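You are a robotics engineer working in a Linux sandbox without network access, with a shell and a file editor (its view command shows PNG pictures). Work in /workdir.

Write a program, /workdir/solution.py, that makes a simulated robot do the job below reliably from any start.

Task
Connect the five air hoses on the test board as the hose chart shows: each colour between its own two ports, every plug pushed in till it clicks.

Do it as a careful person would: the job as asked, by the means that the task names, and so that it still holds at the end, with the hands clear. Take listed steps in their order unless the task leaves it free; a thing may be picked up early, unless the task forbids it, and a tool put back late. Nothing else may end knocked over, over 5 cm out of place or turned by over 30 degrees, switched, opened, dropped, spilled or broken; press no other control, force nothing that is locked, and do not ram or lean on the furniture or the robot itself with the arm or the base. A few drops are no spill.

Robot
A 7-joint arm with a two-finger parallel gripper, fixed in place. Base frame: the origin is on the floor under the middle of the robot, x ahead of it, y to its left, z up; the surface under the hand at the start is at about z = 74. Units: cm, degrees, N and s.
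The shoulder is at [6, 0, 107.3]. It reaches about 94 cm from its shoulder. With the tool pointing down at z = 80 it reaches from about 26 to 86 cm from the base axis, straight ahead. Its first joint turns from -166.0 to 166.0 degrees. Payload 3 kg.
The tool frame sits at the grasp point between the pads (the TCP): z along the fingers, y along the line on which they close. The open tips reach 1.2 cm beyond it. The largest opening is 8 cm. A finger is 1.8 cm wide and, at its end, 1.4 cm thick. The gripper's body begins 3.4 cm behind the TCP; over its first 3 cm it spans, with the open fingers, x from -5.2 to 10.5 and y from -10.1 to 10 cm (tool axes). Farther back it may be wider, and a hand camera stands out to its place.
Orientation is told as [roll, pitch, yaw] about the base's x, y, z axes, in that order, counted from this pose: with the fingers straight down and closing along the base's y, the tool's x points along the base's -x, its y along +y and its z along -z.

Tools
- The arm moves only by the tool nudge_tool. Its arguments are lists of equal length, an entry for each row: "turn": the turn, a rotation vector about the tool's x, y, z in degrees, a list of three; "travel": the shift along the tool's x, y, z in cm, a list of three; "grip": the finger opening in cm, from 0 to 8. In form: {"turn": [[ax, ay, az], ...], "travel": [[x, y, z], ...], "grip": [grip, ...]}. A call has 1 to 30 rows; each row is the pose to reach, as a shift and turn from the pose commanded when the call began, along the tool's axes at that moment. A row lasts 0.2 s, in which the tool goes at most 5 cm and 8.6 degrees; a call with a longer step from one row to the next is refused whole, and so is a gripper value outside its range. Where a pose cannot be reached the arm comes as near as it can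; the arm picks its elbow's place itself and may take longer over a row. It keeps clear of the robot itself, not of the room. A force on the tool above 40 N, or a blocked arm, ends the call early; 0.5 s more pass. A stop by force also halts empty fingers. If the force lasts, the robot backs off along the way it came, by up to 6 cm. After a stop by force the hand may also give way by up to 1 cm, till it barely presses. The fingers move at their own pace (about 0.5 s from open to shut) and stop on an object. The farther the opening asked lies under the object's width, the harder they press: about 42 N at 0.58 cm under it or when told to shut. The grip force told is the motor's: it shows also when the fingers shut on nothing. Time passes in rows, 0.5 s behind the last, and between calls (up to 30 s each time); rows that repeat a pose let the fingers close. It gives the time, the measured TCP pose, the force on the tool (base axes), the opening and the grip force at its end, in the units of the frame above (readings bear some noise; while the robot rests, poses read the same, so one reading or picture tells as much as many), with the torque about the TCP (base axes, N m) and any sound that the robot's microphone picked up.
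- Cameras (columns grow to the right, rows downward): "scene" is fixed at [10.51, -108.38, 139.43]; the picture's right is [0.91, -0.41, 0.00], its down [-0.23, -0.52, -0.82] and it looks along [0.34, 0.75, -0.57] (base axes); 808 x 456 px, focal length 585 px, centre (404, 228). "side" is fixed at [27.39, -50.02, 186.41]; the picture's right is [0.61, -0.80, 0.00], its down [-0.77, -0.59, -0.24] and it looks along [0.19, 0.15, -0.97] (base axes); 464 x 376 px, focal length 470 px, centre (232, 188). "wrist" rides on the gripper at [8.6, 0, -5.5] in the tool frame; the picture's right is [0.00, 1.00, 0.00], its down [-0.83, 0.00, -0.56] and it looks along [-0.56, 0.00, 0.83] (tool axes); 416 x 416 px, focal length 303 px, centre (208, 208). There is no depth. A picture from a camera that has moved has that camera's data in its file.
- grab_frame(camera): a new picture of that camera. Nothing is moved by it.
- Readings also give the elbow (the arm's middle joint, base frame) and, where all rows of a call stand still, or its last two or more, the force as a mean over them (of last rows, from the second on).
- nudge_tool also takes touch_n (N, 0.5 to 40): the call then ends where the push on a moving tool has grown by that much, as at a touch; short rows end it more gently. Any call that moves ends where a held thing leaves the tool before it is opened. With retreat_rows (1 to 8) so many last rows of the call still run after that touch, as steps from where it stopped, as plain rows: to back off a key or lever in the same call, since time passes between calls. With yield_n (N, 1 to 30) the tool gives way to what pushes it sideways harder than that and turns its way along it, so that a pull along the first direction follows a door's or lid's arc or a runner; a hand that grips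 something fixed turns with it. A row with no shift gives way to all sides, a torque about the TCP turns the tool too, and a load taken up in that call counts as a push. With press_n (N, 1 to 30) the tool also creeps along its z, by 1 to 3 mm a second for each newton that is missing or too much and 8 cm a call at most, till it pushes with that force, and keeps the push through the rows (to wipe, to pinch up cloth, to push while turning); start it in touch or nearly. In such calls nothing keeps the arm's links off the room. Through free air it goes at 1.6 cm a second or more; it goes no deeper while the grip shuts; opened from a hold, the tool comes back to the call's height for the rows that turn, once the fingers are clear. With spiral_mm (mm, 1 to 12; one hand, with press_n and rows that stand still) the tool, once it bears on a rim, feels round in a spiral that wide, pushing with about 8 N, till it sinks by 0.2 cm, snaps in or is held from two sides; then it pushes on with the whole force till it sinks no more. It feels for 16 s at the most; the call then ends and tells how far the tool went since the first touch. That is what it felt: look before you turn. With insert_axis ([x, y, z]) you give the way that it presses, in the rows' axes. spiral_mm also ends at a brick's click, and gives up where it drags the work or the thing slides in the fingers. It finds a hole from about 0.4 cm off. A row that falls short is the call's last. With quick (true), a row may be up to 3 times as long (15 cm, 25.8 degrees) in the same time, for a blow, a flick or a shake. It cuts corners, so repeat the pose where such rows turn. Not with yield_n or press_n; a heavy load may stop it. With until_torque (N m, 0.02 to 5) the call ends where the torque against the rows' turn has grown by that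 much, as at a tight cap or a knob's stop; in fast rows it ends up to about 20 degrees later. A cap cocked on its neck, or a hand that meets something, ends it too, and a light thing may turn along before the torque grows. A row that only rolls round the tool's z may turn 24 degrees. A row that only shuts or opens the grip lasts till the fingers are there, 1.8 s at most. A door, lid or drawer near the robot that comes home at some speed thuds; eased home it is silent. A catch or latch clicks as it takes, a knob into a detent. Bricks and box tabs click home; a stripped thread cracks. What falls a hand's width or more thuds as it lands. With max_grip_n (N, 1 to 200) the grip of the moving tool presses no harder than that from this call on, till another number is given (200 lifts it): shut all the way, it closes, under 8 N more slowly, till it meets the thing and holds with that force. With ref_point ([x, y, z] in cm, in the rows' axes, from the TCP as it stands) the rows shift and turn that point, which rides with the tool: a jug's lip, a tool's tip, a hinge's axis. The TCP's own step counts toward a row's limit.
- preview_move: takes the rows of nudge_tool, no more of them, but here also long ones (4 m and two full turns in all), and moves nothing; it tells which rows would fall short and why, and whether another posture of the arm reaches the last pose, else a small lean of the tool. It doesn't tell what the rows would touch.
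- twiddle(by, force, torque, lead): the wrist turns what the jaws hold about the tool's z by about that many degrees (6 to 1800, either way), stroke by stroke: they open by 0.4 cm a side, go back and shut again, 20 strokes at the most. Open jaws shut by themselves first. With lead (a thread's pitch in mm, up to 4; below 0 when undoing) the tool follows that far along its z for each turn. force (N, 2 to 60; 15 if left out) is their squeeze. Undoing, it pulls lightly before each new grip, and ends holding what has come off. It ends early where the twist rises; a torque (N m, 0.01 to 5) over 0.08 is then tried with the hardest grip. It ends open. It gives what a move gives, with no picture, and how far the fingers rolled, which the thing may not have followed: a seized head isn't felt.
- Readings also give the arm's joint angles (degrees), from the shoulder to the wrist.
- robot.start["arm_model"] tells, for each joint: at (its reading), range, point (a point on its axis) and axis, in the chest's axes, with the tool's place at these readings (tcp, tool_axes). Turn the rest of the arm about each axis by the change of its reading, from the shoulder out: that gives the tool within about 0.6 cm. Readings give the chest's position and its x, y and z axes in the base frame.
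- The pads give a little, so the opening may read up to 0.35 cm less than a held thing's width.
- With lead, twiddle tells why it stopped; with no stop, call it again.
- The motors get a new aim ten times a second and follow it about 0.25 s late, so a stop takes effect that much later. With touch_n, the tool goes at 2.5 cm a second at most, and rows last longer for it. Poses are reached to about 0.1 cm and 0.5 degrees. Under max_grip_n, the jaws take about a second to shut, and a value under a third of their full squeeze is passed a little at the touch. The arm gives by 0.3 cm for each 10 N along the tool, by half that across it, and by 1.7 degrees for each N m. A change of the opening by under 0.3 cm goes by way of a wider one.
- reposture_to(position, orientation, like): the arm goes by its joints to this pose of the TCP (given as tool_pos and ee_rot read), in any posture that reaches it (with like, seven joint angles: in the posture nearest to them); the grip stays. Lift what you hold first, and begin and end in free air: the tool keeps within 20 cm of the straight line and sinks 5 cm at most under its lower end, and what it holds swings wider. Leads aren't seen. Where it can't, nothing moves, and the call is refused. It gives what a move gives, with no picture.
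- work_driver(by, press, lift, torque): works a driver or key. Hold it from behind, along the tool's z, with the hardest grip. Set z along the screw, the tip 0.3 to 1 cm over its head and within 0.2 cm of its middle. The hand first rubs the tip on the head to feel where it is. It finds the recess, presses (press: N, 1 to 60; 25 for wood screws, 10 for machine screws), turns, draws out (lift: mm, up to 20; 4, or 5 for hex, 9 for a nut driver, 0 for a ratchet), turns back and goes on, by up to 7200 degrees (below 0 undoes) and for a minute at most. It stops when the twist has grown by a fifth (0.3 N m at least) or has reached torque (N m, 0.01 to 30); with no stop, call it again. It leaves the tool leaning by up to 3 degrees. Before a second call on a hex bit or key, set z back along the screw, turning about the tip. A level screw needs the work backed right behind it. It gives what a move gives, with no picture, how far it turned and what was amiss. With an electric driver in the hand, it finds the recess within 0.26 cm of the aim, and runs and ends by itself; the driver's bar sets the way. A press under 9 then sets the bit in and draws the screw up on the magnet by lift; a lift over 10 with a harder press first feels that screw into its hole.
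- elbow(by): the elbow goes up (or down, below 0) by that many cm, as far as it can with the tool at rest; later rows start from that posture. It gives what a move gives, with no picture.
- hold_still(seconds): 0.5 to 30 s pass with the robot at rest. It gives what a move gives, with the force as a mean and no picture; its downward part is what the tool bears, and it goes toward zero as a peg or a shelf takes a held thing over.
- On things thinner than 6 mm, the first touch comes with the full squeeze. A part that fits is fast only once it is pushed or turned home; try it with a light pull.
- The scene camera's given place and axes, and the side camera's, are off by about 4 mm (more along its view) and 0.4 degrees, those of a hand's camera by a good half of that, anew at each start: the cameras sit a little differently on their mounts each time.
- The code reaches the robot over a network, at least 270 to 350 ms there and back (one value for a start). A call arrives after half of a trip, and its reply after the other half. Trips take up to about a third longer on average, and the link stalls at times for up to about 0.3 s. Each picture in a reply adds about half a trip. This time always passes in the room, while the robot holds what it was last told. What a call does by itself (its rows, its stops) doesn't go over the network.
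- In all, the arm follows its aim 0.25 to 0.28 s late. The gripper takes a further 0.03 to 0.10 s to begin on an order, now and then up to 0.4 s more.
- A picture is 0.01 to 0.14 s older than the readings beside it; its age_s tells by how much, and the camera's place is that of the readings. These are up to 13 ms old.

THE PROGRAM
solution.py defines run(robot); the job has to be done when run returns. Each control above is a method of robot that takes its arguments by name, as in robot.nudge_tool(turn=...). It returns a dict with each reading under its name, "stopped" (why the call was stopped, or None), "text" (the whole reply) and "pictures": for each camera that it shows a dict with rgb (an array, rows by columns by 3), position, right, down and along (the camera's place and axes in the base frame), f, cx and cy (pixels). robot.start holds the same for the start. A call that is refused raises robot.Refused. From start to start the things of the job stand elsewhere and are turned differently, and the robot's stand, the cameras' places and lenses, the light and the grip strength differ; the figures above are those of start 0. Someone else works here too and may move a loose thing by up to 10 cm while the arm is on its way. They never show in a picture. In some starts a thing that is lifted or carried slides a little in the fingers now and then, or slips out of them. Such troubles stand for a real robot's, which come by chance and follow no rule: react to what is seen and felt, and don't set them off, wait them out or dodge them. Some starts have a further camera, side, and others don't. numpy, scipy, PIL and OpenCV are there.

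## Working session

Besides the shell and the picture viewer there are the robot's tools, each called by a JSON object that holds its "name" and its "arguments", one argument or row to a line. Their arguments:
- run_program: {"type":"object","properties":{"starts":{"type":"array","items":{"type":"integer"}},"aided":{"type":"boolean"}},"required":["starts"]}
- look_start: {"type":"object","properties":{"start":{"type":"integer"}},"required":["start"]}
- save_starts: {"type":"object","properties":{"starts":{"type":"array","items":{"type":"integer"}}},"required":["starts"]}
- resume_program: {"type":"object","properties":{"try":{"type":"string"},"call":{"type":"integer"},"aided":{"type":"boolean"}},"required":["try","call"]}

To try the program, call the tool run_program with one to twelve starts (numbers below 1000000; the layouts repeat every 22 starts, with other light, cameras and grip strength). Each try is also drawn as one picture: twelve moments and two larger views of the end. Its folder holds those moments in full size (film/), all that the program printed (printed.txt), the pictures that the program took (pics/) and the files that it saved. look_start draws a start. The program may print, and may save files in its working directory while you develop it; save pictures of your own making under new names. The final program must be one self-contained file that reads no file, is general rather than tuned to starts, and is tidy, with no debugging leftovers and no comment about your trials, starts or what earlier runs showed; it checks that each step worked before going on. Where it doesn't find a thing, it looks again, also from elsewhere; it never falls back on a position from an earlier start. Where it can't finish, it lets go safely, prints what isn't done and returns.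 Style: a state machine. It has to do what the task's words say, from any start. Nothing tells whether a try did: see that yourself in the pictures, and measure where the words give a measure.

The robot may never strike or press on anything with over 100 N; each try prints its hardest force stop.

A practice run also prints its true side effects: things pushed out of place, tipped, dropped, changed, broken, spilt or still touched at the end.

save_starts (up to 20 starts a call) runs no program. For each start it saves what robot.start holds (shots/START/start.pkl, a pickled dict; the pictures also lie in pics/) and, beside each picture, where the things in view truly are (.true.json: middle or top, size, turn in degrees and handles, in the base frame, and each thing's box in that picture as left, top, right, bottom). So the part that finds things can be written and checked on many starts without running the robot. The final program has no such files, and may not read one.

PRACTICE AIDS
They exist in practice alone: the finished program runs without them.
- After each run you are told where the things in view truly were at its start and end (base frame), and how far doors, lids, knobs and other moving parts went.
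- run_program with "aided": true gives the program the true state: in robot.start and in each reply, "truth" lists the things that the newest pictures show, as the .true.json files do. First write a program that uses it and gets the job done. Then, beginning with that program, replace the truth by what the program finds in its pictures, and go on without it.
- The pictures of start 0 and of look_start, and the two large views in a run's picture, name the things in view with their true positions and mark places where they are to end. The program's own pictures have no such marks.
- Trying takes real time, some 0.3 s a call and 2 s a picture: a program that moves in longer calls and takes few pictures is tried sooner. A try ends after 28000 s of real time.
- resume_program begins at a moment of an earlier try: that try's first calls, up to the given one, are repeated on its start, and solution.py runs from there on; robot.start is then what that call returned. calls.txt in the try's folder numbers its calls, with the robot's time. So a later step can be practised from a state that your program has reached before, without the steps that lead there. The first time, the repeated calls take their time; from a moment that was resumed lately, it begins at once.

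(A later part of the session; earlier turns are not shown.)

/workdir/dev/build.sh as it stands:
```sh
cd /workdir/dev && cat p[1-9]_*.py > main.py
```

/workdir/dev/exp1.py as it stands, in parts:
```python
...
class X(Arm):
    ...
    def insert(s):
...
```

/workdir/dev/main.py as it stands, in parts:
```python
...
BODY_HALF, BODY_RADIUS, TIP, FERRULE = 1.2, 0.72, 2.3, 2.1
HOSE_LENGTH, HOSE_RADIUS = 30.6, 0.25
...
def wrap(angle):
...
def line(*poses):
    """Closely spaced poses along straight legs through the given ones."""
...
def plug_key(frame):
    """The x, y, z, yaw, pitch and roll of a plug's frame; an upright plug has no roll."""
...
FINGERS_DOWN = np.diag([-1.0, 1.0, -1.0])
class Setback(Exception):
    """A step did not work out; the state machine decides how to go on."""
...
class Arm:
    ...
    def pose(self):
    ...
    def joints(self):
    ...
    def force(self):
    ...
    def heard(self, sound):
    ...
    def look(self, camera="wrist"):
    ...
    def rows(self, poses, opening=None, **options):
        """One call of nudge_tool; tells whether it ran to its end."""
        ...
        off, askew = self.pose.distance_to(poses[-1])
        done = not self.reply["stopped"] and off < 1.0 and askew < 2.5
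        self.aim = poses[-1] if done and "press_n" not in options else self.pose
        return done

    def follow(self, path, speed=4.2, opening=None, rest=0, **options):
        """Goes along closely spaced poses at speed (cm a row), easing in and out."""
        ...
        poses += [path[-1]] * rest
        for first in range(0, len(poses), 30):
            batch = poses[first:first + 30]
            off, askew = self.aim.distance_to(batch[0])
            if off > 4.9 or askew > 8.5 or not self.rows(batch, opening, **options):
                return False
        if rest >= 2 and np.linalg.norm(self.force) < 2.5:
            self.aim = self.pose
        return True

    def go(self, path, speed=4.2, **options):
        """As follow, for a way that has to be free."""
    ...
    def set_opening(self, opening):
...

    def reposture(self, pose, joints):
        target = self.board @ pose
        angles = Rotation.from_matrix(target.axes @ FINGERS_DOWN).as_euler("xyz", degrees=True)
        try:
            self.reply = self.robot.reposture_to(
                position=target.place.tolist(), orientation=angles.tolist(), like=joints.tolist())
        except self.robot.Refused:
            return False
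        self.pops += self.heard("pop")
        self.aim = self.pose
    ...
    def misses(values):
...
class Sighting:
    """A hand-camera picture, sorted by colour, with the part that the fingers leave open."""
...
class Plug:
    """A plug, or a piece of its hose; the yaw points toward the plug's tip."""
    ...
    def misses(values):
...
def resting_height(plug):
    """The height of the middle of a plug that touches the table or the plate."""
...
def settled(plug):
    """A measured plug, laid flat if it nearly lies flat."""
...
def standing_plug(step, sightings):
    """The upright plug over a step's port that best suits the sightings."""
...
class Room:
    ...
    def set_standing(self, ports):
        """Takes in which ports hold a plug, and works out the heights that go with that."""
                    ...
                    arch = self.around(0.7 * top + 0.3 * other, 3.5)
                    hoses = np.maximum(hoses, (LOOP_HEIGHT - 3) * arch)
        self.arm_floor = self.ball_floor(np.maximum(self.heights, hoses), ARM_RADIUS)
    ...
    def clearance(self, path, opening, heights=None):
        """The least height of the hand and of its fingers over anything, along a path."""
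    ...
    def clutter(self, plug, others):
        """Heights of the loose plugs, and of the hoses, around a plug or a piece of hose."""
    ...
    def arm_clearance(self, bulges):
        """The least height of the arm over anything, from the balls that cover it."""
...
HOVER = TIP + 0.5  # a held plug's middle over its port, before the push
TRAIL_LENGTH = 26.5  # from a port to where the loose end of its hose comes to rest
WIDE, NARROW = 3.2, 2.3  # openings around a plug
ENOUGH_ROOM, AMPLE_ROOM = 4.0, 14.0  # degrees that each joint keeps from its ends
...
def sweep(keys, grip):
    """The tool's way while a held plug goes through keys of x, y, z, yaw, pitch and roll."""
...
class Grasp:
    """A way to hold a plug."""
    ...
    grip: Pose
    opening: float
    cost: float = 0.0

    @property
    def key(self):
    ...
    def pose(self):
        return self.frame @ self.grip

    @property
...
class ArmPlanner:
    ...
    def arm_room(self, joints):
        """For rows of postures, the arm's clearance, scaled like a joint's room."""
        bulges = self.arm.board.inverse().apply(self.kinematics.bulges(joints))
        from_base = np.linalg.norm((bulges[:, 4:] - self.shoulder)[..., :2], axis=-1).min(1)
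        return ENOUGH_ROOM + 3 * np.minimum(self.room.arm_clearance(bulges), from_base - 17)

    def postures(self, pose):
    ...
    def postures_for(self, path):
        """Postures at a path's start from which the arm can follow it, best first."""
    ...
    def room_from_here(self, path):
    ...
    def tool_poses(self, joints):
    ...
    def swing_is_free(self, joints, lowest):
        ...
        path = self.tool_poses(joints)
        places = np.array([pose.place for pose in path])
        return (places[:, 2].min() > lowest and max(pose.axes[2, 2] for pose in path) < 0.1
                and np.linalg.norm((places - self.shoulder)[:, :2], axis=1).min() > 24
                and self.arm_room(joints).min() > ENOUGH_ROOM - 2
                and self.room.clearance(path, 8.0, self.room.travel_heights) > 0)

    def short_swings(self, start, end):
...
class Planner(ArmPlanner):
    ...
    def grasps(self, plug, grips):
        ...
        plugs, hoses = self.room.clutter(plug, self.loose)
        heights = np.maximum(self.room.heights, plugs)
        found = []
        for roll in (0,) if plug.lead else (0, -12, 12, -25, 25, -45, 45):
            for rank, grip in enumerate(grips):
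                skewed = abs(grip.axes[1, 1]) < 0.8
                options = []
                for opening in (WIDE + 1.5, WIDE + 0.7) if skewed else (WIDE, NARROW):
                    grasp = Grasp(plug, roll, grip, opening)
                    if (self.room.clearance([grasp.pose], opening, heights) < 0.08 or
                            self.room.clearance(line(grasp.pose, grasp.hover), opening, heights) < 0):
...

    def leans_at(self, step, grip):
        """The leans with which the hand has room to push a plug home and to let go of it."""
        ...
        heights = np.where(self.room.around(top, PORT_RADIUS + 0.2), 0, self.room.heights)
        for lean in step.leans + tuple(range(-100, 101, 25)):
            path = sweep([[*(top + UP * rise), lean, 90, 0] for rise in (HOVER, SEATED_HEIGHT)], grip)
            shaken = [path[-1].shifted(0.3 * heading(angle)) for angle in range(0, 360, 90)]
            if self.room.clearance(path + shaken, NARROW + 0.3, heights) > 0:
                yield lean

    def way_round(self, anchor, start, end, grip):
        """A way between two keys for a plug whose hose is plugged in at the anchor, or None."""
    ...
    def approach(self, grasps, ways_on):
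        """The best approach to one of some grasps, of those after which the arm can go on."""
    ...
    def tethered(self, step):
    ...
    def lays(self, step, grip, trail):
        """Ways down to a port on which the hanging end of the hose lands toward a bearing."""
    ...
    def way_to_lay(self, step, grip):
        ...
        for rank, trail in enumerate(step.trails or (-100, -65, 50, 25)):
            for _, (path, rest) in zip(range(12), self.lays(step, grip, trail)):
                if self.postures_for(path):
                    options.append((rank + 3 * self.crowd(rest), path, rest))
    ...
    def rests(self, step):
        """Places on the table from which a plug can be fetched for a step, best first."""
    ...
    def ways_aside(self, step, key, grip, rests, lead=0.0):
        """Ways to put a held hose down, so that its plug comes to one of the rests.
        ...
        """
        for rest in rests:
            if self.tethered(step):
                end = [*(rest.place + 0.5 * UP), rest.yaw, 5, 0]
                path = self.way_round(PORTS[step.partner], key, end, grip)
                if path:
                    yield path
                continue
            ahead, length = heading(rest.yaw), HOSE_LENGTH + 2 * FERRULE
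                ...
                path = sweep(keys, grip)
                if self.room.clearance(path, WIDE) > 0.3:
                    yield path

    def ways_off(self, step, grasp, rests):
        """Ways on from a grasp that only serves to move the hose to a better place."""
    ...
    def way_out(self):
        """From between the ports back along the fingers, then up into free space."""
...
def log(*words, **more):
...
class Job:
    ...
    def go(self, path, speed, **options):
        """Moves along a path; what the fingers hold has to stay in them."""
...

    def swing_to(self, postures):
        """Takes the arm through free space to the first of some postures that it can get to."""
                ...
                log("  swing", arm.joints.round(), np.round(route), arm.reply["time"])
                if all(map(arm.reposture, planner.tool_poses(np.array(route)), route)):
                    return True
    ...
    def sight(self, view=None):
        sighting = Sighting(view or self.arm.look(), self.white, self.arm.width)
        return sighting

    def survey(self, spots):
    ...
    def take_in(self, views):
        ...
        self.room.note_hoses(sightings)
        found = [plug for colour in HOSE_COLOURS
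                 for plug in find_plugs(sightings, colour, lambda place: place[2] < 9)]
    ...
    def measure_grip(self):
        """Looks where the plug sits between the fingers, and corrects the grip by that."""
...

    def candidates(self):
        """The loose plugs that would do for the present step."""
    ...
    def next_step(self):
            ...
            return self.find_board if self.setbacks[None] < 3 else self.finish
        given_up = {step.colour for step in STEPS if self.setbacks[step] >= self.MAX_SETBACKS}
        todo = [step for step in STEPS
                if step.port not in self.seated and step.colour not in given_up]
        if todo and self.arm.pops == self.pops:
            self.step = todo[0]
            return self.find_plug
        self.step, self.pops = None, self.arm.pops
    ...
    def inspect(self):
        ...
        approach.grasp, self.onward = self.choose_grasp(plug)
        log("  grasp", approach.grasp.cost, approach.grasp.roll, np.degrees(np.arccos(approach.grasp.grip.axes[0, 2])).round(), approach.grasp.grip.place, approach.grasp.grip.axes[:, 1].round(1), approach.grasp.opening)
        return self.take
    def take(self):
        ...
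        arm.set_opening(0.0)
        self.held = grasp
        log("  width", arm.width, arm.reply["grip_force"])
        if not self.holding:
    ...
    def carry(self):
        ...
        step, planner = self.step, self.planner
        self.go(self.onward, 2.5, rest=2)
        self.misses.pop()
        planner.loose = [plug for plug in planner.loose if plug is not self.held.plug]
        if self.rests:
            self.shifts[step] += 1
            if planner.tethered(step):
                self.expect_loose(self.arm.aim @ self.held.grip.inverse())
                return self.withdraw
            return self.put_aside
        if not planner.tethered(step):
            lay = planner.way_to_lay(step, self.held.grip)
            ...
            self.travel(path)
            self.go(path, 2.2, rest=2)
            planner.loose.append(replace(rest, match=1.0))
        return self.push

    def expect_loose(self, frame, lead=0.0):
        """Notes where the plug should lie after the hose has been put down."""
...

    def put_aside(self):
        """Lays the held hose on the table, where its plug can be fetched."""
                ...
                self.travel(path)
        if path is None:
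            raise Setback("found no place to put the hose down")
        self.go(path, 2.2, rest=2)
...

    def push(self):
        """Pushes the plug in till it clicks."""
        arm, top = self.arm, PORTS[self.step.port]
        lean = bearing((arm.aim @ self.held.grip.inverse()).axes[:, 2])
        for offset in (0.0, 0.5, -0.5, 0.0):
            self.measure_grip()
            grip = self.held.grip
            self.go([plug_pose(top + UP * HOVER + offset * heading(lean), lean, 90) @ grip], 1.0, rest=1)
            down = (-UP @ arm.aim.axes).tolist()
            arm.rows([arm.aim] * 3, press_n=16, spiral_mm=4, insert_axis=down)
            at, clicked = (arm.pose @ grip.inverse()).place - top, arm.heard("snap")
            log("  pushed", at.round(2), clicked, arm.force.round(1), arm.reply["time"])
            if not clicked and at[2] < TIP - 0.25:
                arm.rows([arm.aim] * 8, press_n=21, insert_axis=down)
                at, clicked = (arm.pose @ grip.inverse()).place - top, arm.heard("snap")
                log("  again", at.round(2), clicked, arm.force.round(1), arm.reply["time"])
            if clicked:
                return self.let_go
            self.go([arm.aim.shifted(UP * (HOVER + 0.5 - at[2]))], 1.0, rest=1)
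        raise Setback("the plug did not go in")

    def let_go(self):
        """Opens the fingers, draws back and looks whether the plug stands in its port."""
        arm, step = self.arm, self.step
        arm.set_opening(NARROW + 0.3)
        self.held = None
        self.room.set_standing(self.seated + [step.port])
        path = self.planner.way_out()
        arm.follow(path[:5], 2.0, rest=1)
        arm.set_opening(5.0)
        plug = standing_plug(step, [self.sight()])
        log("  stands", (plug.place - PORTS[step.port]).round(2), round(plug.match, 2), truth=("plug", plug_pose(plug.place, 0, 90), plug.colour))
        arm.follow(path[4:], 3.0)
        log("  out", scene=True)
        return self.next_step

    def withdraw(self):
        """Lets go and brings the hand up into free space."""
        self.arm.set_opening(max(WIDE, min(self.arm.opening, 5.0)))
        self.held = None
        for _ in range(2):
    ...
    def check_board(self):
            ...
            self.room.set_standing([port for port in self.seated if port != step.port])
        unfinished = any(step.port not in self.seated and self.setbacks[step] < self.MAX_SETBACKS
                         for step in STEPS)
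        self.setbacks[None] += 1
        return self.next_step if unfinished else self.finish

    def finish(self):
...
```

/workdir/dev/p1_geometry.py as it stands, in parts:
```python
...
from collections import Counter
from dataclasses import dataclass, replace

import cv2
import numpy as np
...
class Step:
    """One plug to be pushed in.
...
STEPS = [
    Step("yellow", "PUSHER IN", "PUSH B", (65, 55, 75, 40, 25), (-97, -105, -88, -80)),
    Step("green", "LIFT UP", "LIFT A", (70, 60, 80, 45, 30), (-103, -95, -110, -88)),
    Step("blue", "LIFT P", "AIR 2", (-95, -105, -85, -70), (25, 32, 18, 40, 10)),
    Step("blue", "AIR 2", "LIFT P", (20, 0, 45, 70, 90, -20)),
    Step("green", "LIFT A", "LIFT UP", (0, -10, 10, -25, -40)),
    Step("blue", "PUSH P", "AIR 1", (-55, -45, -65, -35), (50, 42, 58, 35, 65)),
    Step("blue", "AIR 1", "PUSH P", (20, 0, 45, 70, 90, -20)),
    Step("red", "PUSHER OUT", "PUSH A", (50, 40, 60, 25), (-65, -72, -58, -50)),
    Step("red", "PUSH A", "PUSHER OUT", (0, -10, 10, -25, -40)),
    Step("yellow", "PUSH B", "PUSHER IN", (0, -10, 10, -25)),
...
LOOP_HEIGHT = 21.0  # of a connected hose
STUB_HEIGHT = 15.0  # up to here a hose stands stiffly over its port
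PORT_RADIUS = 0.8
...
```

View /workdir/v/a.png

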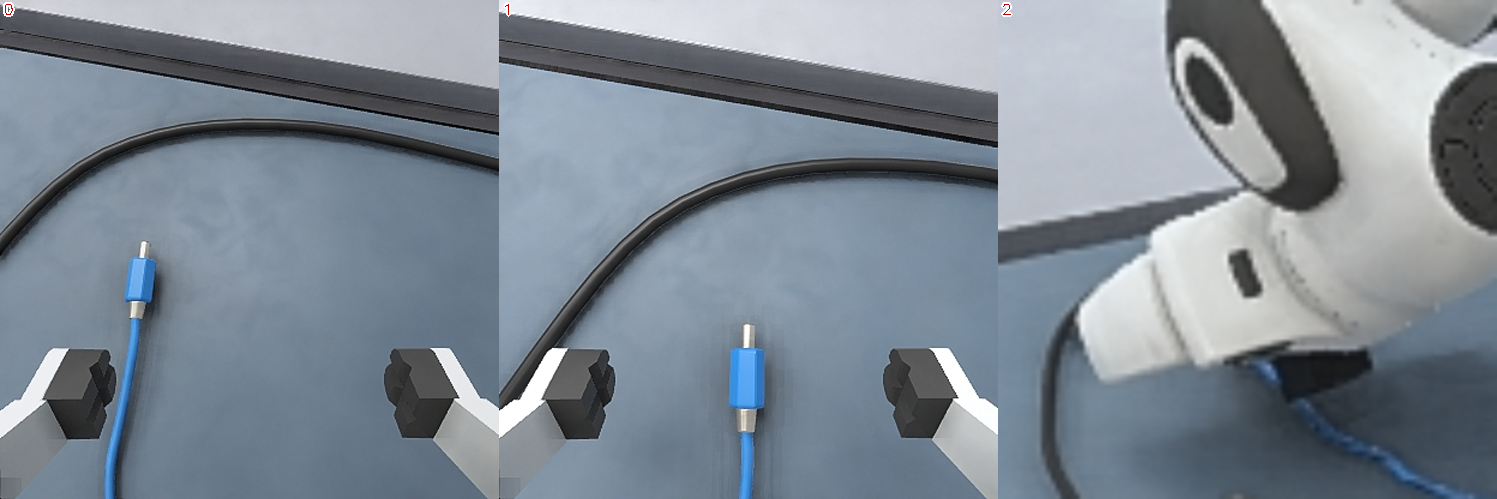

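```bash
cd /workdir/dev
python3 - <<'E'
import re
def sub(f,a,b,n=1):
    s=open(f).read(); assert s.count(a)>=1,(f,a); open(f,'w').write(s.replace(a,b) if n==0 else s.replace(a,b,n))
f='p1_geometry.py'
sub(f,'''(65, 55, 75, 40, 25), (-97, -105, -88, -80)),''','''(65, 55, 75, 40, 25), (-92, -99, -85, -78)),''')
sub(f,'''(70, 60, 80, 45, 30), (-103, -95, -110, -88)),''','''(70, 60, 80, 45, 30), (-92, -86, -97, -80)),''')
red='''    Step("red", "PUSHER OUT", "PUSH A", (50, 40, 60, 25), (-65, -72, -58, -50)),\n'''
sub(f,red,''); sub(f,'''    Step("blue", "PUSH P"''',red+'''    Step("blue", "PUSH P"''')
sub(f,'STUB_HEIGHT = 15.0','STUB_HEIGHT = 13.0')
f='p5_room.py'
sub(f,'(LOOP_HEIGHT - 3) * arch','(STUB_HEIGHT + 2) * arch')
f='p2_arm.py'
sub(f,'''        done = not self.reply["stopped"] and off < 1.0 and askew < 2.5
        self.aim = poses[-1] if done and "press_n" not in options else self.pose
''','''        done = not self.reply["stopped"] and off < 1.8 and askew < 4.0
        deflected = done and "press_n" not in options and np.linalg.norm(self.force) > 2.5
        self.aim = poses[-1] if deflected else self.pose
''')
sub(f,'''        for first in range(0, len(poses), 30):
            batch = poses[first:first + 30]
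            off, askew = self.aim.distance_to(batch[0])
            if off > 4.9 or askew > 8.5 or not self.rows(batch, opening, **options):
                return False
        if rest >= 2 and np.linalg.norm(self.force) < 2.5:
            self.aim = self.pose
        return True
''','''        return all(self.rows(poses[first:first + 30], opening, **options)
                   for first in range(0, len(poses) - 1, 29))
''')
sub(f,'''    def reposture(self, pose, joints):
        target = self.board @ pose
        angles = Rotation.from_matrix(target.axes @ FINGERS_DOWN).as_euler("xyz", degrees=True)
        try:
            self.reply = self.robot.reposture_to(
                position=target.place.tolist(), orientation=angles.tolist(), like=joints.tolist())
        except self.robot.Refused:
            return False
''','''    def reposture(self, joints, splits=2):
        """Swings to a posture, in parts if need be; tells whether it got there."""
        (place,), (axes,), _, _ = self.kinematics.chain(joints[None])
        angles = Rotation.from_matrix(axes @ FINGERS_DOWN).as_euler("xyz", degrees=True)
        try:
            self.reply = self.robot.reposture_to(
                position=place.tolist(), orientation=angles.tolist(), like=joints.tolist())
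        except self.robot.Refused:
            return splits > 0 and all(self.reposture(part, splits - 1)
                                      for part in ((self.joints + joints) / 2, joints))
''')
f='p6_plan.py'
sub(f,'''        bulges = self.arm.board.inverse().apply(self.kinematics.bulges(joints))
        from_base = np.linalg.norm((bulges[:, 4:] - self.shoulder)[..., :2], axis=-1).min(1)
        return ENOUGH_ROOM + 3 * np.minimum(self.room.arm_clearance(bulges), from_base - 17)
''','''        bulges = self.kinematics.bulges(joints)
        from_base = np.linalg.norm((bulges[:, 4:] - self.kinematics.shoulder)[..., :2], axis=-1)
        from_mast = bulges[:, :2, 0].mean(1) - MAST_X
        from_room = self.room.arm_clearance(self.arm.board.inverse().apply(bulges))
        return ENOUGH_ROOM + 3 * np.minimum.reduce([from_room, from_base.min(1) - 17, from_mast])
''')
sub(f,'''WIDE, NARROW =''','''MAST_X = -9.0  # in the base frame: the elbow has to stay ahead of this\nWIDE, NARROW =''')
sub(f,'''        places = np.array([pose.place for pose in path])
        return (places[:, 2].min() > lowest and max(pose.axes[2, 2] for pose in path) < 0.1
                and np.linalg.norm((places - self.shoulder)[:, :2], axis=1).min() > 24
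                and self.arm_room(joints).min() > ENOUGH_ROOM - 2
                and self.room.clearance(path, 8.0, self.room.travel_heights) > 0)
''','''        places, heights = np.array([pose.place for pose in path]), self.room.travel_heights
        rooms = np.array([self.arm_room(joints) - ENOUGH_ROOM + 2,
                          np.linalg.norm((places - self.shoulder)[:, :2], axis=1) - 24])
        return (places[:, 2].min() > lowest and max(pose.axes[2, 2] for pose in path) < 0.1
                and (rooms.min(1) >= np.minimum(rooms[:, 0], 0)).all()
                and self.room.clearance(path, 8.0, heights)
                >= min(self.room.clearance(path[:1], 8.0, heights), 0))
''')
sub(f,'''    opening: float
    cost: float = 0.0
''','''    opening: float
    sink: float = 0.0  # how far the hand may press a raised plug down before the fingers shut
    cost: float = 0.0
''')
sub(f,'''        return self.frame @ self.grip
''','''        return (self.frame @ self.grip).shifted(-self.sink * UP)
''')
sub(f,'''        heights = np.maximum(self.room.heights, plugs)
        found = []
''','''        heights = np.maximum(self.room.heights, plugs)
        raised = 0.0 if plug.lead else min(plug.place[2] - resting_height(plug), 0.8)
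        found = []
''')
sub(f,'''                for opening in (WIDE + 1.5, WIDE + 0.7) if skewed else (WIDE, NARROW):
                    grasp = Grasp(plug, roll, grip, opening)
''','''                for opening, sink in product((WIDE + 1.5, WIDE + 0.7) if skewed else (WIDE, NARROW),
                                             (raised, 0.0) if raised > 0.25 else (0.0,)):
                    grasp = Grasp(plug, roll, grip, opening, sink)
''')
sub(f,'''            for _, (path, rest) in zip(range(12), self.lays(step, grip, trail)):
''','''            for path, rest in self.lays(step, grip, trail):
''')
sub(f,'''        for lean in step.leans + tuple(range(-100, 101, 25)):
            path = sweep([[*(top + UP * rise), lean, 90, 0] for rise in (HOVER, SEATED_HEIGHT)], grip)
            shaken = [path[-1].shifted(0.3 * heading(angle)) for angle in range(0, 360, 90)]
            if self.room.clearance(path + shaken, NARROW + 0.3, heights) > 0:
                yield lean
''','''        for lean in leans or dict.fromkeys(step.leans + tuple(range(-100, 101, 25))):
            path = sweep([[*(top + UP * rise), lean, 90, 0] for rise in (HOVER, SEATED_HEIGHT)], grip)
            shaken = [path[-1].shifted(0.3 * heading(angle)) for angle in range(0, 360, 90)]
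            if self.room.clearance(path + shaken, NARROW + 0.3, heights) > 0:
                yield lean
''')
sub(f,'def leans_at(self, step, grip):','def leans_at(self, step, grip, leans=()):')
sub(f,'''        for rest in rests:
            if self.tethered(step):
                end = [*(rest.place + 0.5 * UP), rest.yaw, 5, 0]
                path = self.way_round(PORTS[step.partner], key, end, grip)
                if path:
                    yield path
''','''        plugs, _ = self.room.clutter(Plug(step.colour, np.array(key[:3]), 0, 0), self.loose)
        heights = np.maximum(self.room.heights, plugs)
        for rest in rests:
            if self.tethered(step):
                end = [*(rest.place + 0.5 * UP), rest.yaw, 5, 0]
                path = self.way_round(PORTS[step.partner], key, end, grip)
                if path and self.room.clearance(path[-1:], WIDE, heights) > 0:
                    yield path
''')
sub(f,'if self.room.clearance(path, WIDE) > 0.3:','if self.room.clearance(path, WIDE, heights) > 0.3:')
f='p1_geometry.py'
sub(f,'from dataclasses import dataclass, replace\n','from dataclasses import dataclass, replace\nfrom itertools import product\n')
f='p7_job.py'
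sub(f,'''if all(map(arm.reposture, planner.tool_poses(np.array(route)), route)):''','''if all(map(arm.reposture, route)):''')
sub(f,'''        sighting = Sighting(view or self.arm.look(), self.white, self.arm.width)
        return sighting
''','''        return Sighting(view or self.arm.look(), self.white, self.arm.width)
''')
sub(f,'''        found = [plug for colour in HOSE_COLOURS''','''        found = [settled(plug) for colour in HOSE_COLOURS''')
sub(f,'''    def candidates(self):''','''    def todo(self):
        """The steps that are still to be done, without those of hoses that have been given up."""
        given_up = {step.colour for step in STEPS if self.setbacks[step] >= self.MAX_SETBACKS}
        return [step for step in STEPS
                if step.port not in self.seated and step.colour not in given_up]

    def candidates(self):''')
sub(f,'''        given_up = {step.colour for step in STEPS if self.setbacks[step] >= self.MAX_SETBACKS}
        todo = [step for step in STEPS
                if step.port not in self.seated and step.colour not in given_up]
        if todo and self.arm.pops == self.pops:
            self.step = todo[0]
''','''        if self.todo() and self.arm.pops == self.pops:
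            self.step = self.todo()[0]
''')
sub(f,'''        unfinished = any(step.port not in self.seated and self.setbacks[step] < self.MAX_SETBACKS
                         for step in STEPS)
        self.setbacks[None] += 1
        return self.next_step if unfinished else self.finish
''','''        return self.next_step if self.todo() else self.finish
''')
sub(f,'''        self.held = grasp
''','''        self.held = replace(grasp, sink=0.0, grip=grasp.frame.inverse()
                            @ grasp.pose.shifted(UP * grasp.sink / 2))
''')
sub(f,'''        log("  grasp", approach.grasp.cost,''','''        log("  grasp", approach.grasp.cost, approach.grasp.sink,''')
sub(f,'''        self.go(self.onward, 2.5, rest=2)
        self.misses.pop()
''','''        if self.rests and planner.tethered(step):
            self.set_down(self.onward)
        else:
            self.go(self.onward, 2.5, rest=2)
        self.misses.pop()
''')
sub(f,'''            if planner.tethered(step):
                self.expect_loose(self.arm.aim @ self.held.grip.inverse())
                return self.withdraw
            return self.put_aside
''','''            return self.withdraw if planner.tethered(step) else self.put_aside
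''')
s=open(f).read()
a=s.index('    def expect_loose'); b=s.index('    def put_aside')
s=s[:a]+s[b:]
a=s.index('    def push(self)'); b=s.index('    def withdraw')
s=s[:a]+'''    def push(self):
        """Pushes the plug in till it clicks."""
        arm, top = self.arm, PORTS[self.step.port]
        lean = bearing((arm.aim @ self.held.grip.inverse()).axes[:, 2])
        offsets = [0.0, 0.5, -0.5, 0.0]
        for _ in range(5):
            self.measure_grip()
            grip, over = self.held.grip, top + UP * HOVER + offsets.pop(0) * heading(lean)
            self.go([plug_pose(over, lean, 90) @ grip], 1.0, rest=2)
            down = (-UP @ arm.aim.axes).tolist()
            arm.rows([arm.aim] * 3, press_n=16, spiral_mm=4, insert_axis=down)
            at = (arm.pose @ grip.inverse()).place - top
            log("  pushed", at.round(2), arm.heard("snap"), arm.force.round(1), arm.reply["time"])
            if not arm.heard("snap") and at[2] < TIP - 0.25:
                arm.rows([arm.aim] * 8, press_n=21, insert_axis=down)
                log("  again", ((arm.pose @ grip.inverse()).place - top).round(2), arm.heard("snap"), arm.force.round(1), arm.reply["time"])
            if arm.heard("snap"):
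                return self.let_go
            self.go([arm.aim.shifted(UP * (HOVER + 1.2 - at[2]))], 1.0, rest=2)
            if SEATED_HEIGHT + 0.25 < at[2] < TIP - 0.25:
                # The tip jammed in the hole: where it found the hole tells how the plug is tilted.
                tilt = np.degrees(np.arctan2(at @ heading(lean), TIP - 0.2))
                log("  tilt", tilt)
                self.held = replace(self.held, grip=Pose(np.zeros(3), spin(1, -tilt)) @ grip)
                offsets.insert(0, 0.0)
            if not offsets or not list(self.planner.leans_at(self.step, self.held.grip, [lean])):
                break
        raise Setback("the plug did not go in")

    def let_go(self):
        """Opens the fingers, draws back and looks whether the plug stands in its port."""
        arm, step = self.arm, self.step
        arm.set_opening(NARROW + 0.3)
        self.held = None
        self.room.set_standing(self.seated + [step.port])
        path = self.planner.way_out()
        arm.follow(path[:5], 2.0, rest=1)
        arm.set_opening(5.0)
        plug = standing_plug(step, [self.sight()])
        log("  stands", (plug.place - PORTS[step.port]).round(2), round(plug.match, 2), truth=("plug", plug_pose(plug.place, 0, 90), plug.colour))
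        self.go(path[4:] or path, 3.0)
        log("  out", scene=True)
        return self.next_step if plug.match > 0.6 else self.check_board

'''+s[b:]
s=s.replace('''        self.go(path, 2.2, rest=2)
        planner.loose += [replace(rests[0], match=1.0)]
        return self.withdraw
''','''        self.set_down(path)
        return self.withdraw
''')
s=s.replace('''    def swing_to(self''','''    def set_down(self, path):
        """Follows a way down to the table, feeling at its end, and notes where the plug lies."""
        self.go(path[:-2], 2.2, rest=1)
        self.arm.follow(path[-2:], 0.5, rest=1, touch_n=4)
        frame = self.arm.aim @ self.held.grip.inverse()
        place = at_height(frame.apply([self.held.plug.lead, 0, 0]), LYING_HEIGHT)
        self.planner.loose.append(
            Plug(self.step.colour, place, bearing(frame.axes[:, 0]), 0, match=1.0))

    def swing_to(self''')
open(f,'w').write(s)
E
sh build.sh; python3 - <<'E'
from main import *
# tilt sign check: tip truly toward the hand (+z of the plug frame) => hand ends at -heading => at@heading<0
g=grip_pose(42); tilt=np.degrees(np.arctan2(-.45,2.1)); g2=Pose(np.zeros(3),spin(1,-tilt))@g
true_tip_in_tool=g.inverse().apply([2.25,0,.48]); print(g2.apply(true_tip_in_tool), np.degrees(np.arccos(g2.axes[0,2])))
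E
```

```text
[ 2.30062939e+00 -2.09226881e-32 -2.09529089e-03] 54.0947570770121
```

```bash
cd /workdir/dev && export OMP_NUM_THREADS=1; python3 - <<'E'
f='p7_job.py'; s=open(f).read()
a=s.index('        frame = self.arm.aim @ self.held.grip.inverse()\n        place = at_height'); b=s.index('    def swing_to')
s=s[:a]+'''        frame, lead = self.arm.aim @ self.held.grip.inverse(), self.held.plug.lead
        ends = [(lead, 0), (lead - HOSE_LENGTH - 2 * FERRULE, 180)]
        for along, turn in ends[:1 if self.planner.tethered(self.step) else 2]:
            place = at_height(frame.apply([along, 0, 0]), LYING_HEIGHT)
            yaw = wrap(bearing(frame.axes[:, 0]) + turn)
            self.planner.loose.append(Plug(self.step.colour, place, yaw, 0, match=0.8))

'''+s[b:]
open(f,'w').write(s)
E
sh build.sh; for s in 1 4 9; do grep -n "no place to put" ../runs/017_start$s/log.txt | cut -c1-60; done; python3 - <<'E'
import snap,re
from main import *
np.set_printoptions(suppress=True,precision=0,linewidth=200)
for s in (1,4,9):
  for l in open('../runs/017_start%d/log.txt'%s):
    if 'no place to put' in l:
        c=int(re.match(r'\[(\d+)',l)[1]); J=snap.load(17,s,c,'put_aside'); P=J.planner; st=J.step; g=J.held.grip
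        R=P.rests(st); W=list(P.ways_aside(st,plug_key(J.arm.aim@g.inverse()),g,R))
        print(s,c,J.at,st.port,J.room.standing[-1],np.degrees(np.arccos(g.axes[0,2])).round(),[r.place[:2] for r in R],len(W),[len(P.postures_for(w)) for w in W])
E
```

```text
292:[490] SETBACK found no place to put the hose down
372:[593] SETBACK found no place to put the hose down
240:[340] SETBACK found no place to put the hose down
278:[406] SETBACK found no place to put the hose down
288:[397] SETBACK found no place to put the hose down
341:[468] SETBACK found no place to put the hose down
1 490 (488, 'put_aside') PUSHER OUT AIR 1 38.0 [array([12., 40.]), array([15., 40.]), array([ 9., 40.]), array([18., 40.]), array([21., 40.])] 0 []
1 593 (591, 'put_aside') PUSHER OUT AIR 1 38.0 [array([12., 40.]), array([15., 40.]), array([ 9., 40.]), array([18., 40.]), array([21., 40.])] 0 []
4 340 (338, 'put_aside') PUSHER OUT AIR 1 38.0 [array([12., 40.]), array([15., 40.]), array([ 9., 40.]), array([18., 40.]), array([21., 40.])] 0 []
4 406 (404, 'put_aside') PUSHER OUT AIR 1 55.0 [array([12., 40.]), array([15., 40.]), array([ 9., 40.]), array([18., 40.])] 0 []
9 397 (395, 'put_aside') PUSHER OUT AIR 1 38.0 [array([12., 40.]), array([15., 40.]), array([ 9., 40.]), array([18., 40.]), array([21., 40.])] 0 []
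9 468 (466, 'put_aside') PUSHER OUT AIR 1 38.0 [array([12., 40.]), array([15., 40.]), array([18., 40.]), array([ 9., 40.]), array([21., 40.])] 0 []
```

```bash
cd /workdir/dev && export OMP_NUM_THREADS=1; python3 - <<'E'
f='p6_plan.py'; s=open(f).read()
s=s.replace('''    def ways_off(self''','''    def way_to_table(self):
        """The shortest way on which the hand, turned as it is, gets down to the bare table."""
        here = self.arm.aim
        for far, yaw in product((0, 6, 12, 18, 24), range(0, 360, 45)):
            over = here.shifted(far * heading(yaw) + 3 * UP)
            low = over.shifted(UP * (0.5 - self.room.clearance([over], WIDE)))
            path = line(here, over, low)
            if (low.place[2] < 4 and self.room.clearance(path[2:], WIDE) > 0
                    and self.room_from_here(path) > 1):
                return path
        return None

    def ways_off(self''')
open(f,'w').write(s)
f='p7_job.py'; s=open(f).read()
s=s.replace('''        if path is None:
            raise Setback("found no place to put''','''        path = path or planner.way_to_table()
        if path is None:
            raise Setback("found no place to put''')
open(f,'w').write(s)
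E
sh build.sh; cat > ../solution.py <<'E'
import sys; sys.path.insert(0,'/workdir/dev')
import wrap
def run(robot):
    wrap.go(robot)
E
python3 -m pyflakes main.py 2>&1 | head; python3 t14.py 0 1 9 19
```

```text
python3.13: No module named pyflakes
0 y2 (12,41)=-8 | g2 SHIFT (26,35)=-4 lead 5 slant 90 skew 0 | b2 (19,39)=-8 | r2 (19,-7)=-6 | b2 (15,-39)=0 3s
1 y2 (13,9)=-8 | g2 (22,2)=-10 | b2 (18,2)=-10 | r2 SHIFT (25,-40)=-9 lead 0 slant 60 skew 0 | b2 (11,-43)=-9 2s
9 y2 (13,40)=-5 | g2 SHIFT NONE | b2 (17,45)=-3 | r2 (17,-1)=-10 | b2 (26,-38)=-6 3s
19 y2 (15,40)=-8 | g2 (10,37)=-8 | b2 SHIFT (12,-1)=-8 lead 0 slant 60 skew 0 | r2 SHIFT (16,-34)=-6 lead 0 slant 74 skew 0 | b0 SHIFT NONE 4s
```

{"name": "run_program", "arguments": {
  "starts": [1,2,3,4,5,6,7,9],
  "aided": true
}}

```text
start 1: the program ran to its end; ended at 870 s after 435 calls; force stops 0; side effects: none; picture: runs/019_start1/film.png
truly, at the start (base frame, cm): blue air hose middle [64.2, 20.4, 74.4]; blue hose plug middle [53.2, 33.9, 74.6], turned 39.0 degrees; blue hose plug middle [75.2, 7.0, 74.6], turned 39.0 degrees; blue air hose middle [36.6, 57.7, 74.5]; blue hose plug middle [30.2, 73.4, 74.7], turned 7.0 degrees; blue hose plug middle [47.2, 44.1, 74.6], turned 46.0 degrees; red air hose middle [69.0, 29.1, 74.4]; red hose plug middle [54.9, 39.2, 74.6], turned 55.0 degrees; red hose plug middle [83.2, 19.0, 74.6], turned 55.0 degrees; yellow air hose middle [27.9, 58.6, 74.4]; yellow hose plug middle [15.1, 70.4, 74.6], turned 52.0 degrees; yellow hose plug middle [39.1, 45.4, 74.6], turned 37.0 degrees; green air hose middle [38.4, 60.2, 74.3]; green hose plug middle [26.6, 72.9, 74.7], turned 47.0 degrees; green hose plug middle [50.1, 47.3, 74.6],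 turned 43.0 degrees
truly, at the end (base frame, cm): blue air hose middle [27.3, 42.9, 88.9]; blue hose plug middle [26.5, 46.4, 80.0], turned -52.0 degrees; blue hose plug middle [32.2, 40.6, 80.4], turned 22.0 degrees; blue air hose middle [20.9, 38.1, 89.1]; blue hose plug middle [19.7, 39.6, 80.0], turned -88.0 degrees; blue hose plug middle [25.5, 33.9, 80.4], turned -20.0 degrees; red air hose middle [38.7, 31.8, 83.9]; red hose plug middle [45.5, 27.4, 80.8], turned -53.0 degrees; red hose plug middle [26.0, 37.4, 75.8], turned -100.0 degrees; yellow air hose middle [46.1, 27.3, 88.1]; yellow hose plug middle [38.5, 34.2, 80.4], turned -106.0 degrees; yellow hose plug middle [50.7, 22.1, 80.8], turned 141.0 degrees; green air hose middle [35.7, 26.3, 88.9]; green hose plug middle [28.6, 30.8, 80.4], turned -103.0 degrees; green hose plug middle [39.4, 19.9, 80.8], turned 175.0 degrees
PUSH A: the hose left the fingers
PUSH A: found no red plug that the hand can get at
PUSH A: found no red plug that the hand can get at
Not done: no plug in PUSH A

start 2: the program ran to its end; ended at 1082 s after 485 calls; force stops 0; side effects: none; picture: runs/019_start2/film.png
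truly, at the start (base frame, cm): blue air hose middle [47.1, -42.4, 74.4]; blue hose plug middle [50.8, -25.4, 74.6], turned -12.0 degrees; blue hose plug middle [43.4, -59.4, 74.6], turned -12.0 degrees; blue air hose middle [56.9, 3.2, 74.6]; blue hose plug middle [54.1, 19.9, 74.6], turned 0.0 degrees; blue hose plug middle [65.6, -11.5, 74.7], turned 42.0 degrees; red air hose middle [56.7, -43.3, 74.4]; red hose plug middle [58.1, -26.0, 74.6], turned -4.0 degrees; red hose plug middle [55.4, -60.7, 74.6], turned -4.0 degrees; yellow air hose middle [52.3, -2.5, 74.4]; yellow hose plug middle [49.1, 14.6, 74.6], turned 10.0 degrees; yellow hose plug middle [55.0, -19.7, 74.6], turned 7.0 degrees; green air hose middle [58.9, 7.0, 74.3]; green hose plug middle [58.5, 24.4, 74.6], turned 0.0 degrees; green hose plug middle [58.8, -10.4, 74.7], turned -4.0 degrees
truly, at the end (base frame, cm): blue air hose middle [40.0, -3.9, 89.2]; blue hose plug middle [41.5, -1.0, 80.0], turned -34.0 degrees; blue hose plug middle [41.5, -9.0, 80.4], turned -26.0 degrees; blue air hose middle [32.2, -3.2, 89.1]; blue hose plug middle [32.0, -9.0, 80.4], turned 176.0 degrees; blue hose plug middle [32.0, -1.0, 80.0], turned 73.0 degrees; red air hose middle [42.8, -23.9, 83.9]; red hose plug middle [41.4, -13.6, 80.4], turned -149.0 degrees; red hose plug middle [41.5, -27.8, 80.8], turned 80.0 degrees; yellow air hose middle [42.0, -28.1, 88.3]; yellow hose plug middle [41.5, -35.2, 80.8], turned -85.0 degrees; yellow hose plug middle [41.5, -18.0, 80.4], turned 30.0 degrees; green air hose middle [34.1, -22.5, 88.3]; green hose plug middle [32.0, -28.8, 80.8], turned -81.0 degrees; green hose plug middle [32.0, -13.5, 80.4], turned 31.0 degrees; hose chart middle [77.1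, -13.3, 87.3], turned -104.0 degrees
AIR 2: the plug did not go in
AIR 2: cannot get at the blue plug at [14.3 -6.   0.6]
AIR 2: cannot get at the blue plug at [14.4 -5.9  0.6]
AIR 2: the blue plug at [-1.6 29.1  2.3] is no longer there
LIFT A: the plug did not go in
All five hoses are connected.

start 3: the program ran to its end; ended at 792 s after 381 calls; force stops 0; side effects: none; picture: runs/019_start3/film.png
truly, at the start (base frame, cm): blue air hose middle [51.3, 33.2, 74.4]; blue hose plug middle [38.8, 45.2, 74.6], turned 46.0 degrees; blue hose plug middle [63.9, 21.2, 74.6], turned 46.0 degrees; blue air hose middle [26.4, 66.3, 74.4]; blue hose plug middle [14.1, 78.6, 74.6], turned 45.0 degrees; blue hose plug middle [38.7, 54.1, 74.6], turned 45.0 degrees; red air hose middle [60.6, 36.2, 74.4]; red hose plug middle [45.7, 45.2, 74.6], turned 59.0 degrees; red hose plug middle [75.5, 27.2, 74.6], turned 59.0 degrees; yellow air hose middle [36.7, 60.1, 74.4]; yellow hose plug middle [23.4, 71.2, 74.6], turned 50.0 degrees; yellow hose plug middle [50.1, 49.0, 74.6], turned 50.0 degrees; green air hose middle [31.6, 70.8, 74.4]; green hose plug middle [18.9, 82.6, 74.6], turned 47.0 degrees; green hose plug middle [44.4, 59.0, 74.6], turned 47.0 degrees; buffer ring middle [80.3, 7.4, 74.4], turned -45.0 degrees
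truly, at the end (base frame, cm): blue air hose middle [20.2, 50.2, 89.0]; blue hose plug middle [19.4, 53.4, 80.0], turned -25.0 degrees; blue hose plug middle [25.1, 47.7, 80.4], turned 20.0 degrees; blue air hose middle [14.0, 45.1, 89.1]; blue hose plug middle [12.7, 46.7, 80.0], turned -86.0 degrees; blue hose plug middle [18.4, 41.0, 80.4], turned -21.0 degrees; red air hose middle [34.8, 39.3, 89.0]; red hose plug middle [38.4, 34.4, 80.8], turned -53.0 degrees; red hose plug middle [28.3, 44.5, 80.4], turned 107.0 degrees; yellow air hose middle [38.5, 35.9, 88.9]; yellow hose plug middle [31.4, 41.3, 80.4], turned 75.0 degrees; yellow hose plug middle [43.6, 29.2, 80.8], turned -39.0 degrees; green air hose middle [28.4, 32.9, 89.0]; green hose plug middle [32.4, 27.0, 80.8], turned -34.0 degrees; green hose plug middle [21.5, 37.8, 80.4], turned 76.0 degrees; hose chart middle [55.1, 69.5, 87.3], turned -52.0 degrees
PUSHER IN: the fingers met something on their way to the yellow plug at [20.5 28.3  0.6]
PUSHER IN: the fingers met something on their way to the yellow plug at [20.5 28.3  0.6]
All five hoses are connected.

start 4: the program ran to its end; ended at 844 s after 414 calls; force stops 0; side effects: none; picture: runs/019_start4/film.png
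truly, at the start (base frame, cm): blue air hose middle [75.5, 3.9, 74.4]; blue hose plug middle [66.1, 18.6, 74.6], turned 33.0 degrees; blue hose plug middle [84.8, -10.8, 74.6], turned 33.0 degrees; blue air hose middle [47.2, 44.7, 74.4]; blue hose plug middle [34.9, 57.1, 74.6], turned 45.0 degrees; blue hose plug middle [59.5, 32.4, 74.6], turned 45.0 degrees; red air hose middle [84.0, 7.0, 74.4]; red hose plug middle [74.9, 21.9, 74.6], turned 32.0 degrees; red hose plug middle [93.1, -7.8, 74.6], turned 32.0 degrees; yellow air hose middle [40.0, 40.3, 74.4]; yellow hose plug middle [25.2, 49.4, 74.6], turned 58.0 degrees; yellow hose plug middle [54.9, 31.2, 74.6], turned 58.0 degrees; green air hose middle [49.0, 50.6, 74.4]; green hose plug middle [37.7, 63.8, 74.6], turned 40.0 degrees; green hose plug middle [60.2, 37.3, 74.6], turned 40.0 degrees
truly, at the end (base frame, cm): blue air hose middle [41.9, 29.2, 89.2]; blue hose plug middle [40.7, 32.2, 80.0], turned -47.0 degrees; blue hose plug middle [46.3, 26.5, 80.4], turned 78.0 degrees; blue air hose middle [35.4, 24.1, 89.1]; blue hose plug middle [39.6, 19.8, 80.4], turned 160.0 degrees; blue hose plug middle [33.9, 25.5, 80.0], turned 95.0 degrees; red air hose middle [53.3, 17.8, 89.2]; red hose plug middle [59.6, 13.2, 80.8], turned -50.0 degrees; red hose plug middle [49.6, 23.3, 80.4], turned 45.0 degrees; yellow air hose middle [60.6, 13.4, 87.3]; yellow hose plug middle [64.8, 8.0, 80.8], turned -66.0 degrees; yellow hose plug middle [52.7, 20.1, 80.4], turned 48.0 degrees; green air hose middle [49.6, 11.4, 89.0]; green hose plug middle [53.6, 5.8, 80.8], turned -44.0 degrees; green hose plug middle [42.8, 16.6, 80.4], turned 100.0 degrees; hose chart middle [70.2, 46.3, 87.3], turned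 -47.0 degrees
PUSHER IN: the arm stopped short: stopped in row 10: the held thing left the tool; the commanded pose is now the measured one
All five hoses are connected.

start 5: the program ran to its end; ended at 767 s after 374 calls; force stops 0; side effects: none; picture: runs/019_start5/film.png
truly, at the start (base frame, cm): blue air hose middle [46.7, 55.1, 74.4]; blue hose plug middle [29.3, 55.2, 74.6], turned 90.0 degrees; blue hose plug middle [64.1, 55.0, 74.6], turned 90.0 degrees; blue air hose middle [-4.3, 58.2, 74.4]; blue hose plug middle [-21.7, 58.5, 74.6], turned 89.0 degrees; blue hose plug middle [13.1, 57.9, 74.6], turned 89.0 degrees; red air hose middle [39.0, 60.1, 74.4]; red hose plug middle [21.6, 60.0, 74.6], turned 90.0 degrees; red hose plug middle [56.4, 60.2, 74.6], turned 90.0 degrees; yellow air hose middle [3.3, 54.2, 74.4]; yellow hose plug middle [-14.0, 52.6, 74.6], turned 95.0 degrees; yellow hose plug middle [20.6, 55.8, 74.6], turned 95.0 degrees; green air hose middle [9.1, 64.9, 74.4]; green hose plug middle [-8.3, 65.5, 74.6], turned 88.0 degrees; green hose plug middle [26.5, 64.3, 74.6], turned 88.0 degrees
truly, at the end (base frame, cm): blue air hose middle [9.5, 44.3, 89.1]; blue hose plug middle [14.0, 46.5, 80.4], turned -116.0 degrees; blue hose plug middle [6.0, 46.4, 80.0], turned -160.0 degrees; blue air hose middle [6.7, 36.9, 88.2]; blue hose plug middle [14.0, 37.0, 80.4], turned -155.0 degrees; blue hose plug middle [5.9, 37.0, 80.0], turned 142.0 degrees; red air hose middle [24.7, 45.3, 89.0]; red hose plug middle [32.8, 46.5, 80.8], turned -9.0 degrees; red hose plug middle [18.5, 46.5, 80.4], turned 90.0 degrees; yellow air hose middle [33.1, 47.1, 88.1]; yellow hose plug middle [40.2, 46.5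, 80.8], turned 11.0 degrees; yellow hose plug middle [23.0, 46.4, 80.4], turned 121.0 degrees; green air hose middle [27.3, 38.7, 88.6]; green hose plug middle [33.8, 37.0, 80.8], turned 11.0 degrees; green hose plug middle [18.5, 37.0, 80.4], turned 122.0 degrees
LIFT UP: the arm stopped short: out of reach
All five hoses are connected.

start 6: the program ran to its end; ended at 870 s after 408 calls; force stops 1, the hardest at 40 N; side effects: none; picture: runs/019_start6/film.png
truly, at the start (base frame, cm): blue air hose middle [67.5, 15.5, 74.4]; blue hose plug middle [57.1, 29.5, 74.6], turned 37.0 degrees; blue hose plug middle [77.9, 1.6, 74.6], turned 37.0 degrees; blue air hose middle [38.6, 52.0, 74.4]; blue hose plug middle [26.4, 64.4, 74.6], turned 45.0 degrees; blue hose plug middle [50.8, 39.6, 74.6], turned 45.0 degrees; red air hose middle [74.7, 23.4, 74.4]; red hose plug middle [62.1, 35.4, 74.6], turned 47.0 degrees; red hose plug middle [87.4, 11.5, 74.6], turned 47.0 degrees; yellow air hose middle [32.6, 50.1, 74.4]; yellow hose plug middle [19.8, 62.0, 74.6], turned 47.0 degrees; yellow hose plug middle [45.3, 38.3, 74.6], turned 47.0 degrees; green air hose middle [44.6, 56.2, 74.4]; green hose plug middle [34.9, 70.7, 74.6], turned 34.0 degrees; green hose plug middle [54.3, 41.7, 74.6], turned 34.0 degrees
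truly, at the end (base frame, cm): blue air hose middle [34.6, 36.4, 89.1]; blue hose plug middle [33.6, 39.3, 80.0], turned -25.0 degrees; blue hose plug middle [39.3, 33.6, 80.4], turned 20.0 degrees; blue air hose middle [28.5, 33.6, 86.9]; blue hose plug middle [26.9, 32.6, 80.0], turned -61.0 degrees; blue hose plug middle [32.6, 26.8, 80.4], turned -19.0 degrees; red air hose middle [50.6, 23.6, 84.7]; red hose plug middle [42.4, 30.4, 80.4], turned -77.0 degrees; red hose plug middle [52.5, 20.3, 80.8], turned 99.0 degrees; yellow air hose middle [53.0, 20.9, 88.2]; yellow hose plug middle [57.8, 15.1, 80.8], turned -9.0 degrees; yellow hose plug middle [45.6, 27.3, 80.4], turned 18.0 degrees; green air hose middle [38.7, 17.7, 88.5]; green hose plug middle [46.5, 12.9, 80.8], turned -34.0 degrees; green hose plug middle [35.7, 23.7, 80.4], turned 41.0 degrees; hose chart middle [66.7, 55.2, 87.3], turned -55.0 degrees
LIFT UP: the arm stopped short: stopped in row 9: the held thing left the tool; the commanded pose is now the measured one
LIFT UP: cannot get at the green plug at [28.9 39.7  0.6]
AIR 1: cannot get at the blue plug at [16.4 30.7  0.6]
All five hoses are connected.

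start 7: the program ran to its end; ended at 816 s after 387 calls; force stops 0; side effects: none; picture: runs/019_start7/film.png
truly, at the start (base frame, cm): blue air hose middle [51.4, -45.5, 74.4]; blue hose plug middle [50.9, -28.1, 74.6], turned 2.0 degrees; blue hose plug middle [52.0, -62.9, 74.6], turned 2.0 degrees; blue air hose middle [57.7, -8.8, 74.4]; blue hose plug middle [55.7, 8.5, 74.6], turned 7.0 degrees; blue hose plug middle [59.7, -26.1, 74.6], turned 7.0 degrees; red air hose middle [55.4, -47.1, 74.4]; red hose plug middle [55.3, -29.7, 74.6], turned 0.0 degrees; red hose plug middle [55.5, -64.5, 74.6], turned 0.0 degrees; yellow air hose middle [50.4, -4.5, 74.4]; yellow hose plug middle [49.6, 12.9, 74.6], turned 3.0 degrees; yellow hose plug middle [51.3, -21.9, 74.6], turned 3.0 degrees; green air hose middle [59.2, 5.1, 74.4]; green hose plug middle [58.5, 22.5, 74.6], turned 2.0 degrees; green hose plug middle [60.0, -12.3, 74.6], turned 2.0 degrees
truly, at the end (base frame, cm): blue air hose middle [39.7, -8.9, 89.0]; blue hose plug middle [41.5, -6.0, 80.0], turned -49.0 degrees; blue hose plug middle [41.5, -14.0, 80.4], turned -25.0 degrees; blue air hose middle [32.6, -9.0, 89.4]; blue hose plug middle [32.0, -14.0, 80.4], turned 113.0 degrees; blue hose plug middle [32.0, -6.0, 80.0], turned 107.0 degrees; red air hose middle [42.5, -28.8, 86.2]; red hose plug middle [41.5, -32.8, 80.8], turned -99.0 degrees; red hose plug middle [41.5, -18.5, 80.4], turned 14.0 degrees; yellow air hose middle [42.4, -32.9, 88.3]; yellow hose plug middle [41.5, -40.2, 80.8], turned -84.0 degrees; yellow hose plug middle [41.5, -23.0, 80.4], turned 29.0 degrees; green air hose middle [33.8, -27.4, 88.6]; green hose plug middle [32.0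, -33.8, 80.8], turned -81.0 degrees; green hose plug middle [32.0, -18.5, 80.4], turned 35.0 degrees; hose chart middle [75.6, -13.2, 87.3], turned -84.0 degrees
LIFT UP: the arm stopped short: stopped in row 7: the held thing left the tool; the commanded pose is now the measured one
LIFT P: cannot get at the blue plug at [19.2 32.8  0.6]
All five hoses are connected.

start 9: the program ran to its end; ended at 1207 s after 622 calls; force stops 0; side effects: none; picture: runs/019_start9/film.png
truly, at the start (base frame, cm): blue air hose middle [67.8, 29.7, 74.5]; blue hose plug middle [51.3, 32.2, 74.7], turned 93.0 degrees; blue hose plug middle [82.7, 21.2, 74.6], turned 51.0 degrees; blue air hose middle [29.0, 62.7, 74.4]; blue hose plug middle [16.2, 74.4, 74.6], turned 48.0 degrees; blue hose plug middle [41.9, 51.0, 74.6], turned 48.0 degrees; red air hose middle [63.5, 30.1, 74.4]; red hose plug middle [50.1, 41.0, 74.6], turned 56.0 degrees; red hose plug middle [75.7, 17.7, 74.6], turned 42.0 degrees; yellow air hose middle [29.8, 55.6, 74.4]; yellow hose plug middle [17.1, 67.5, 74.6], turned 47.0 degrees; yellow hose plug middle [42.6, 43.8, 74.6], turned 47.0 degrees; green air hose middle [44.9, 56.6, 74.4]; green hose plug middle [34.1, 70.3, 74.6], turned 39.0 degrees; green hose plug middle [55.7, 43.0, 74.6], turned 39.0 degrees
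truly, at the end (base frame, cm): blue air hose middle [24.5, 46.4, 80.9]; blue hose plug middle [22.8, 60.4, 74.9], turned -29.0 degrees; blue hose plug middle [32.2, 40.6, 80.4], turned 80.0 degrees; blue air hose middle [22.3, 38.7, 89.2]; blue hose plug middle [25.5, 33.9, 80.5], turned 137.0 degrees; blue hose plug middle [19.8, 39.6, 80.0], turned 126.0 degrees; red air hose middle [43.3, 30.8, 86.5]; red hose plug middle [45.5, 27.4, 80.8], turned -54.0 degrees; red hose plug middle [35.3, 37.4, 80.4], turned 89.0 degrees; yellow air hose middle [46.1, 27.7, 88.2]; yellow hose plug middle [50.7, 22.1, 80.8], turned -42.0 degrees; yellow hose plug middle [38.5, 34.3, 80.4], turned 74.0 degrees; green air hose middle [36.1, 26.3, 88.6]; green hose plug middle [28.6, 30.7, 80.4], turned -44.0 degrees; green hose plug middle [39.4, 19.9, 80.8], turned 151.0 degrees; hose chart middle [62.4, 59.8, 87.3], turned -37.0 degrees
LIFT UP: found no green plug that the hand can get at
LIFT P: the arm stopped short: stopped in row 8: the held thing left the tool; the commanded pose is now the measured one
AIR 1: cannot get at the blue plug at [12.2 31.1  0.9]
AIR 1: cannot get at the blue plug at [12.2 31.1  1. ]
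AIR 1: found no blue plug that the hand can get at
AIR 1: found no blue plug that the hand can get at
Not done: no plug in AIR 1
```

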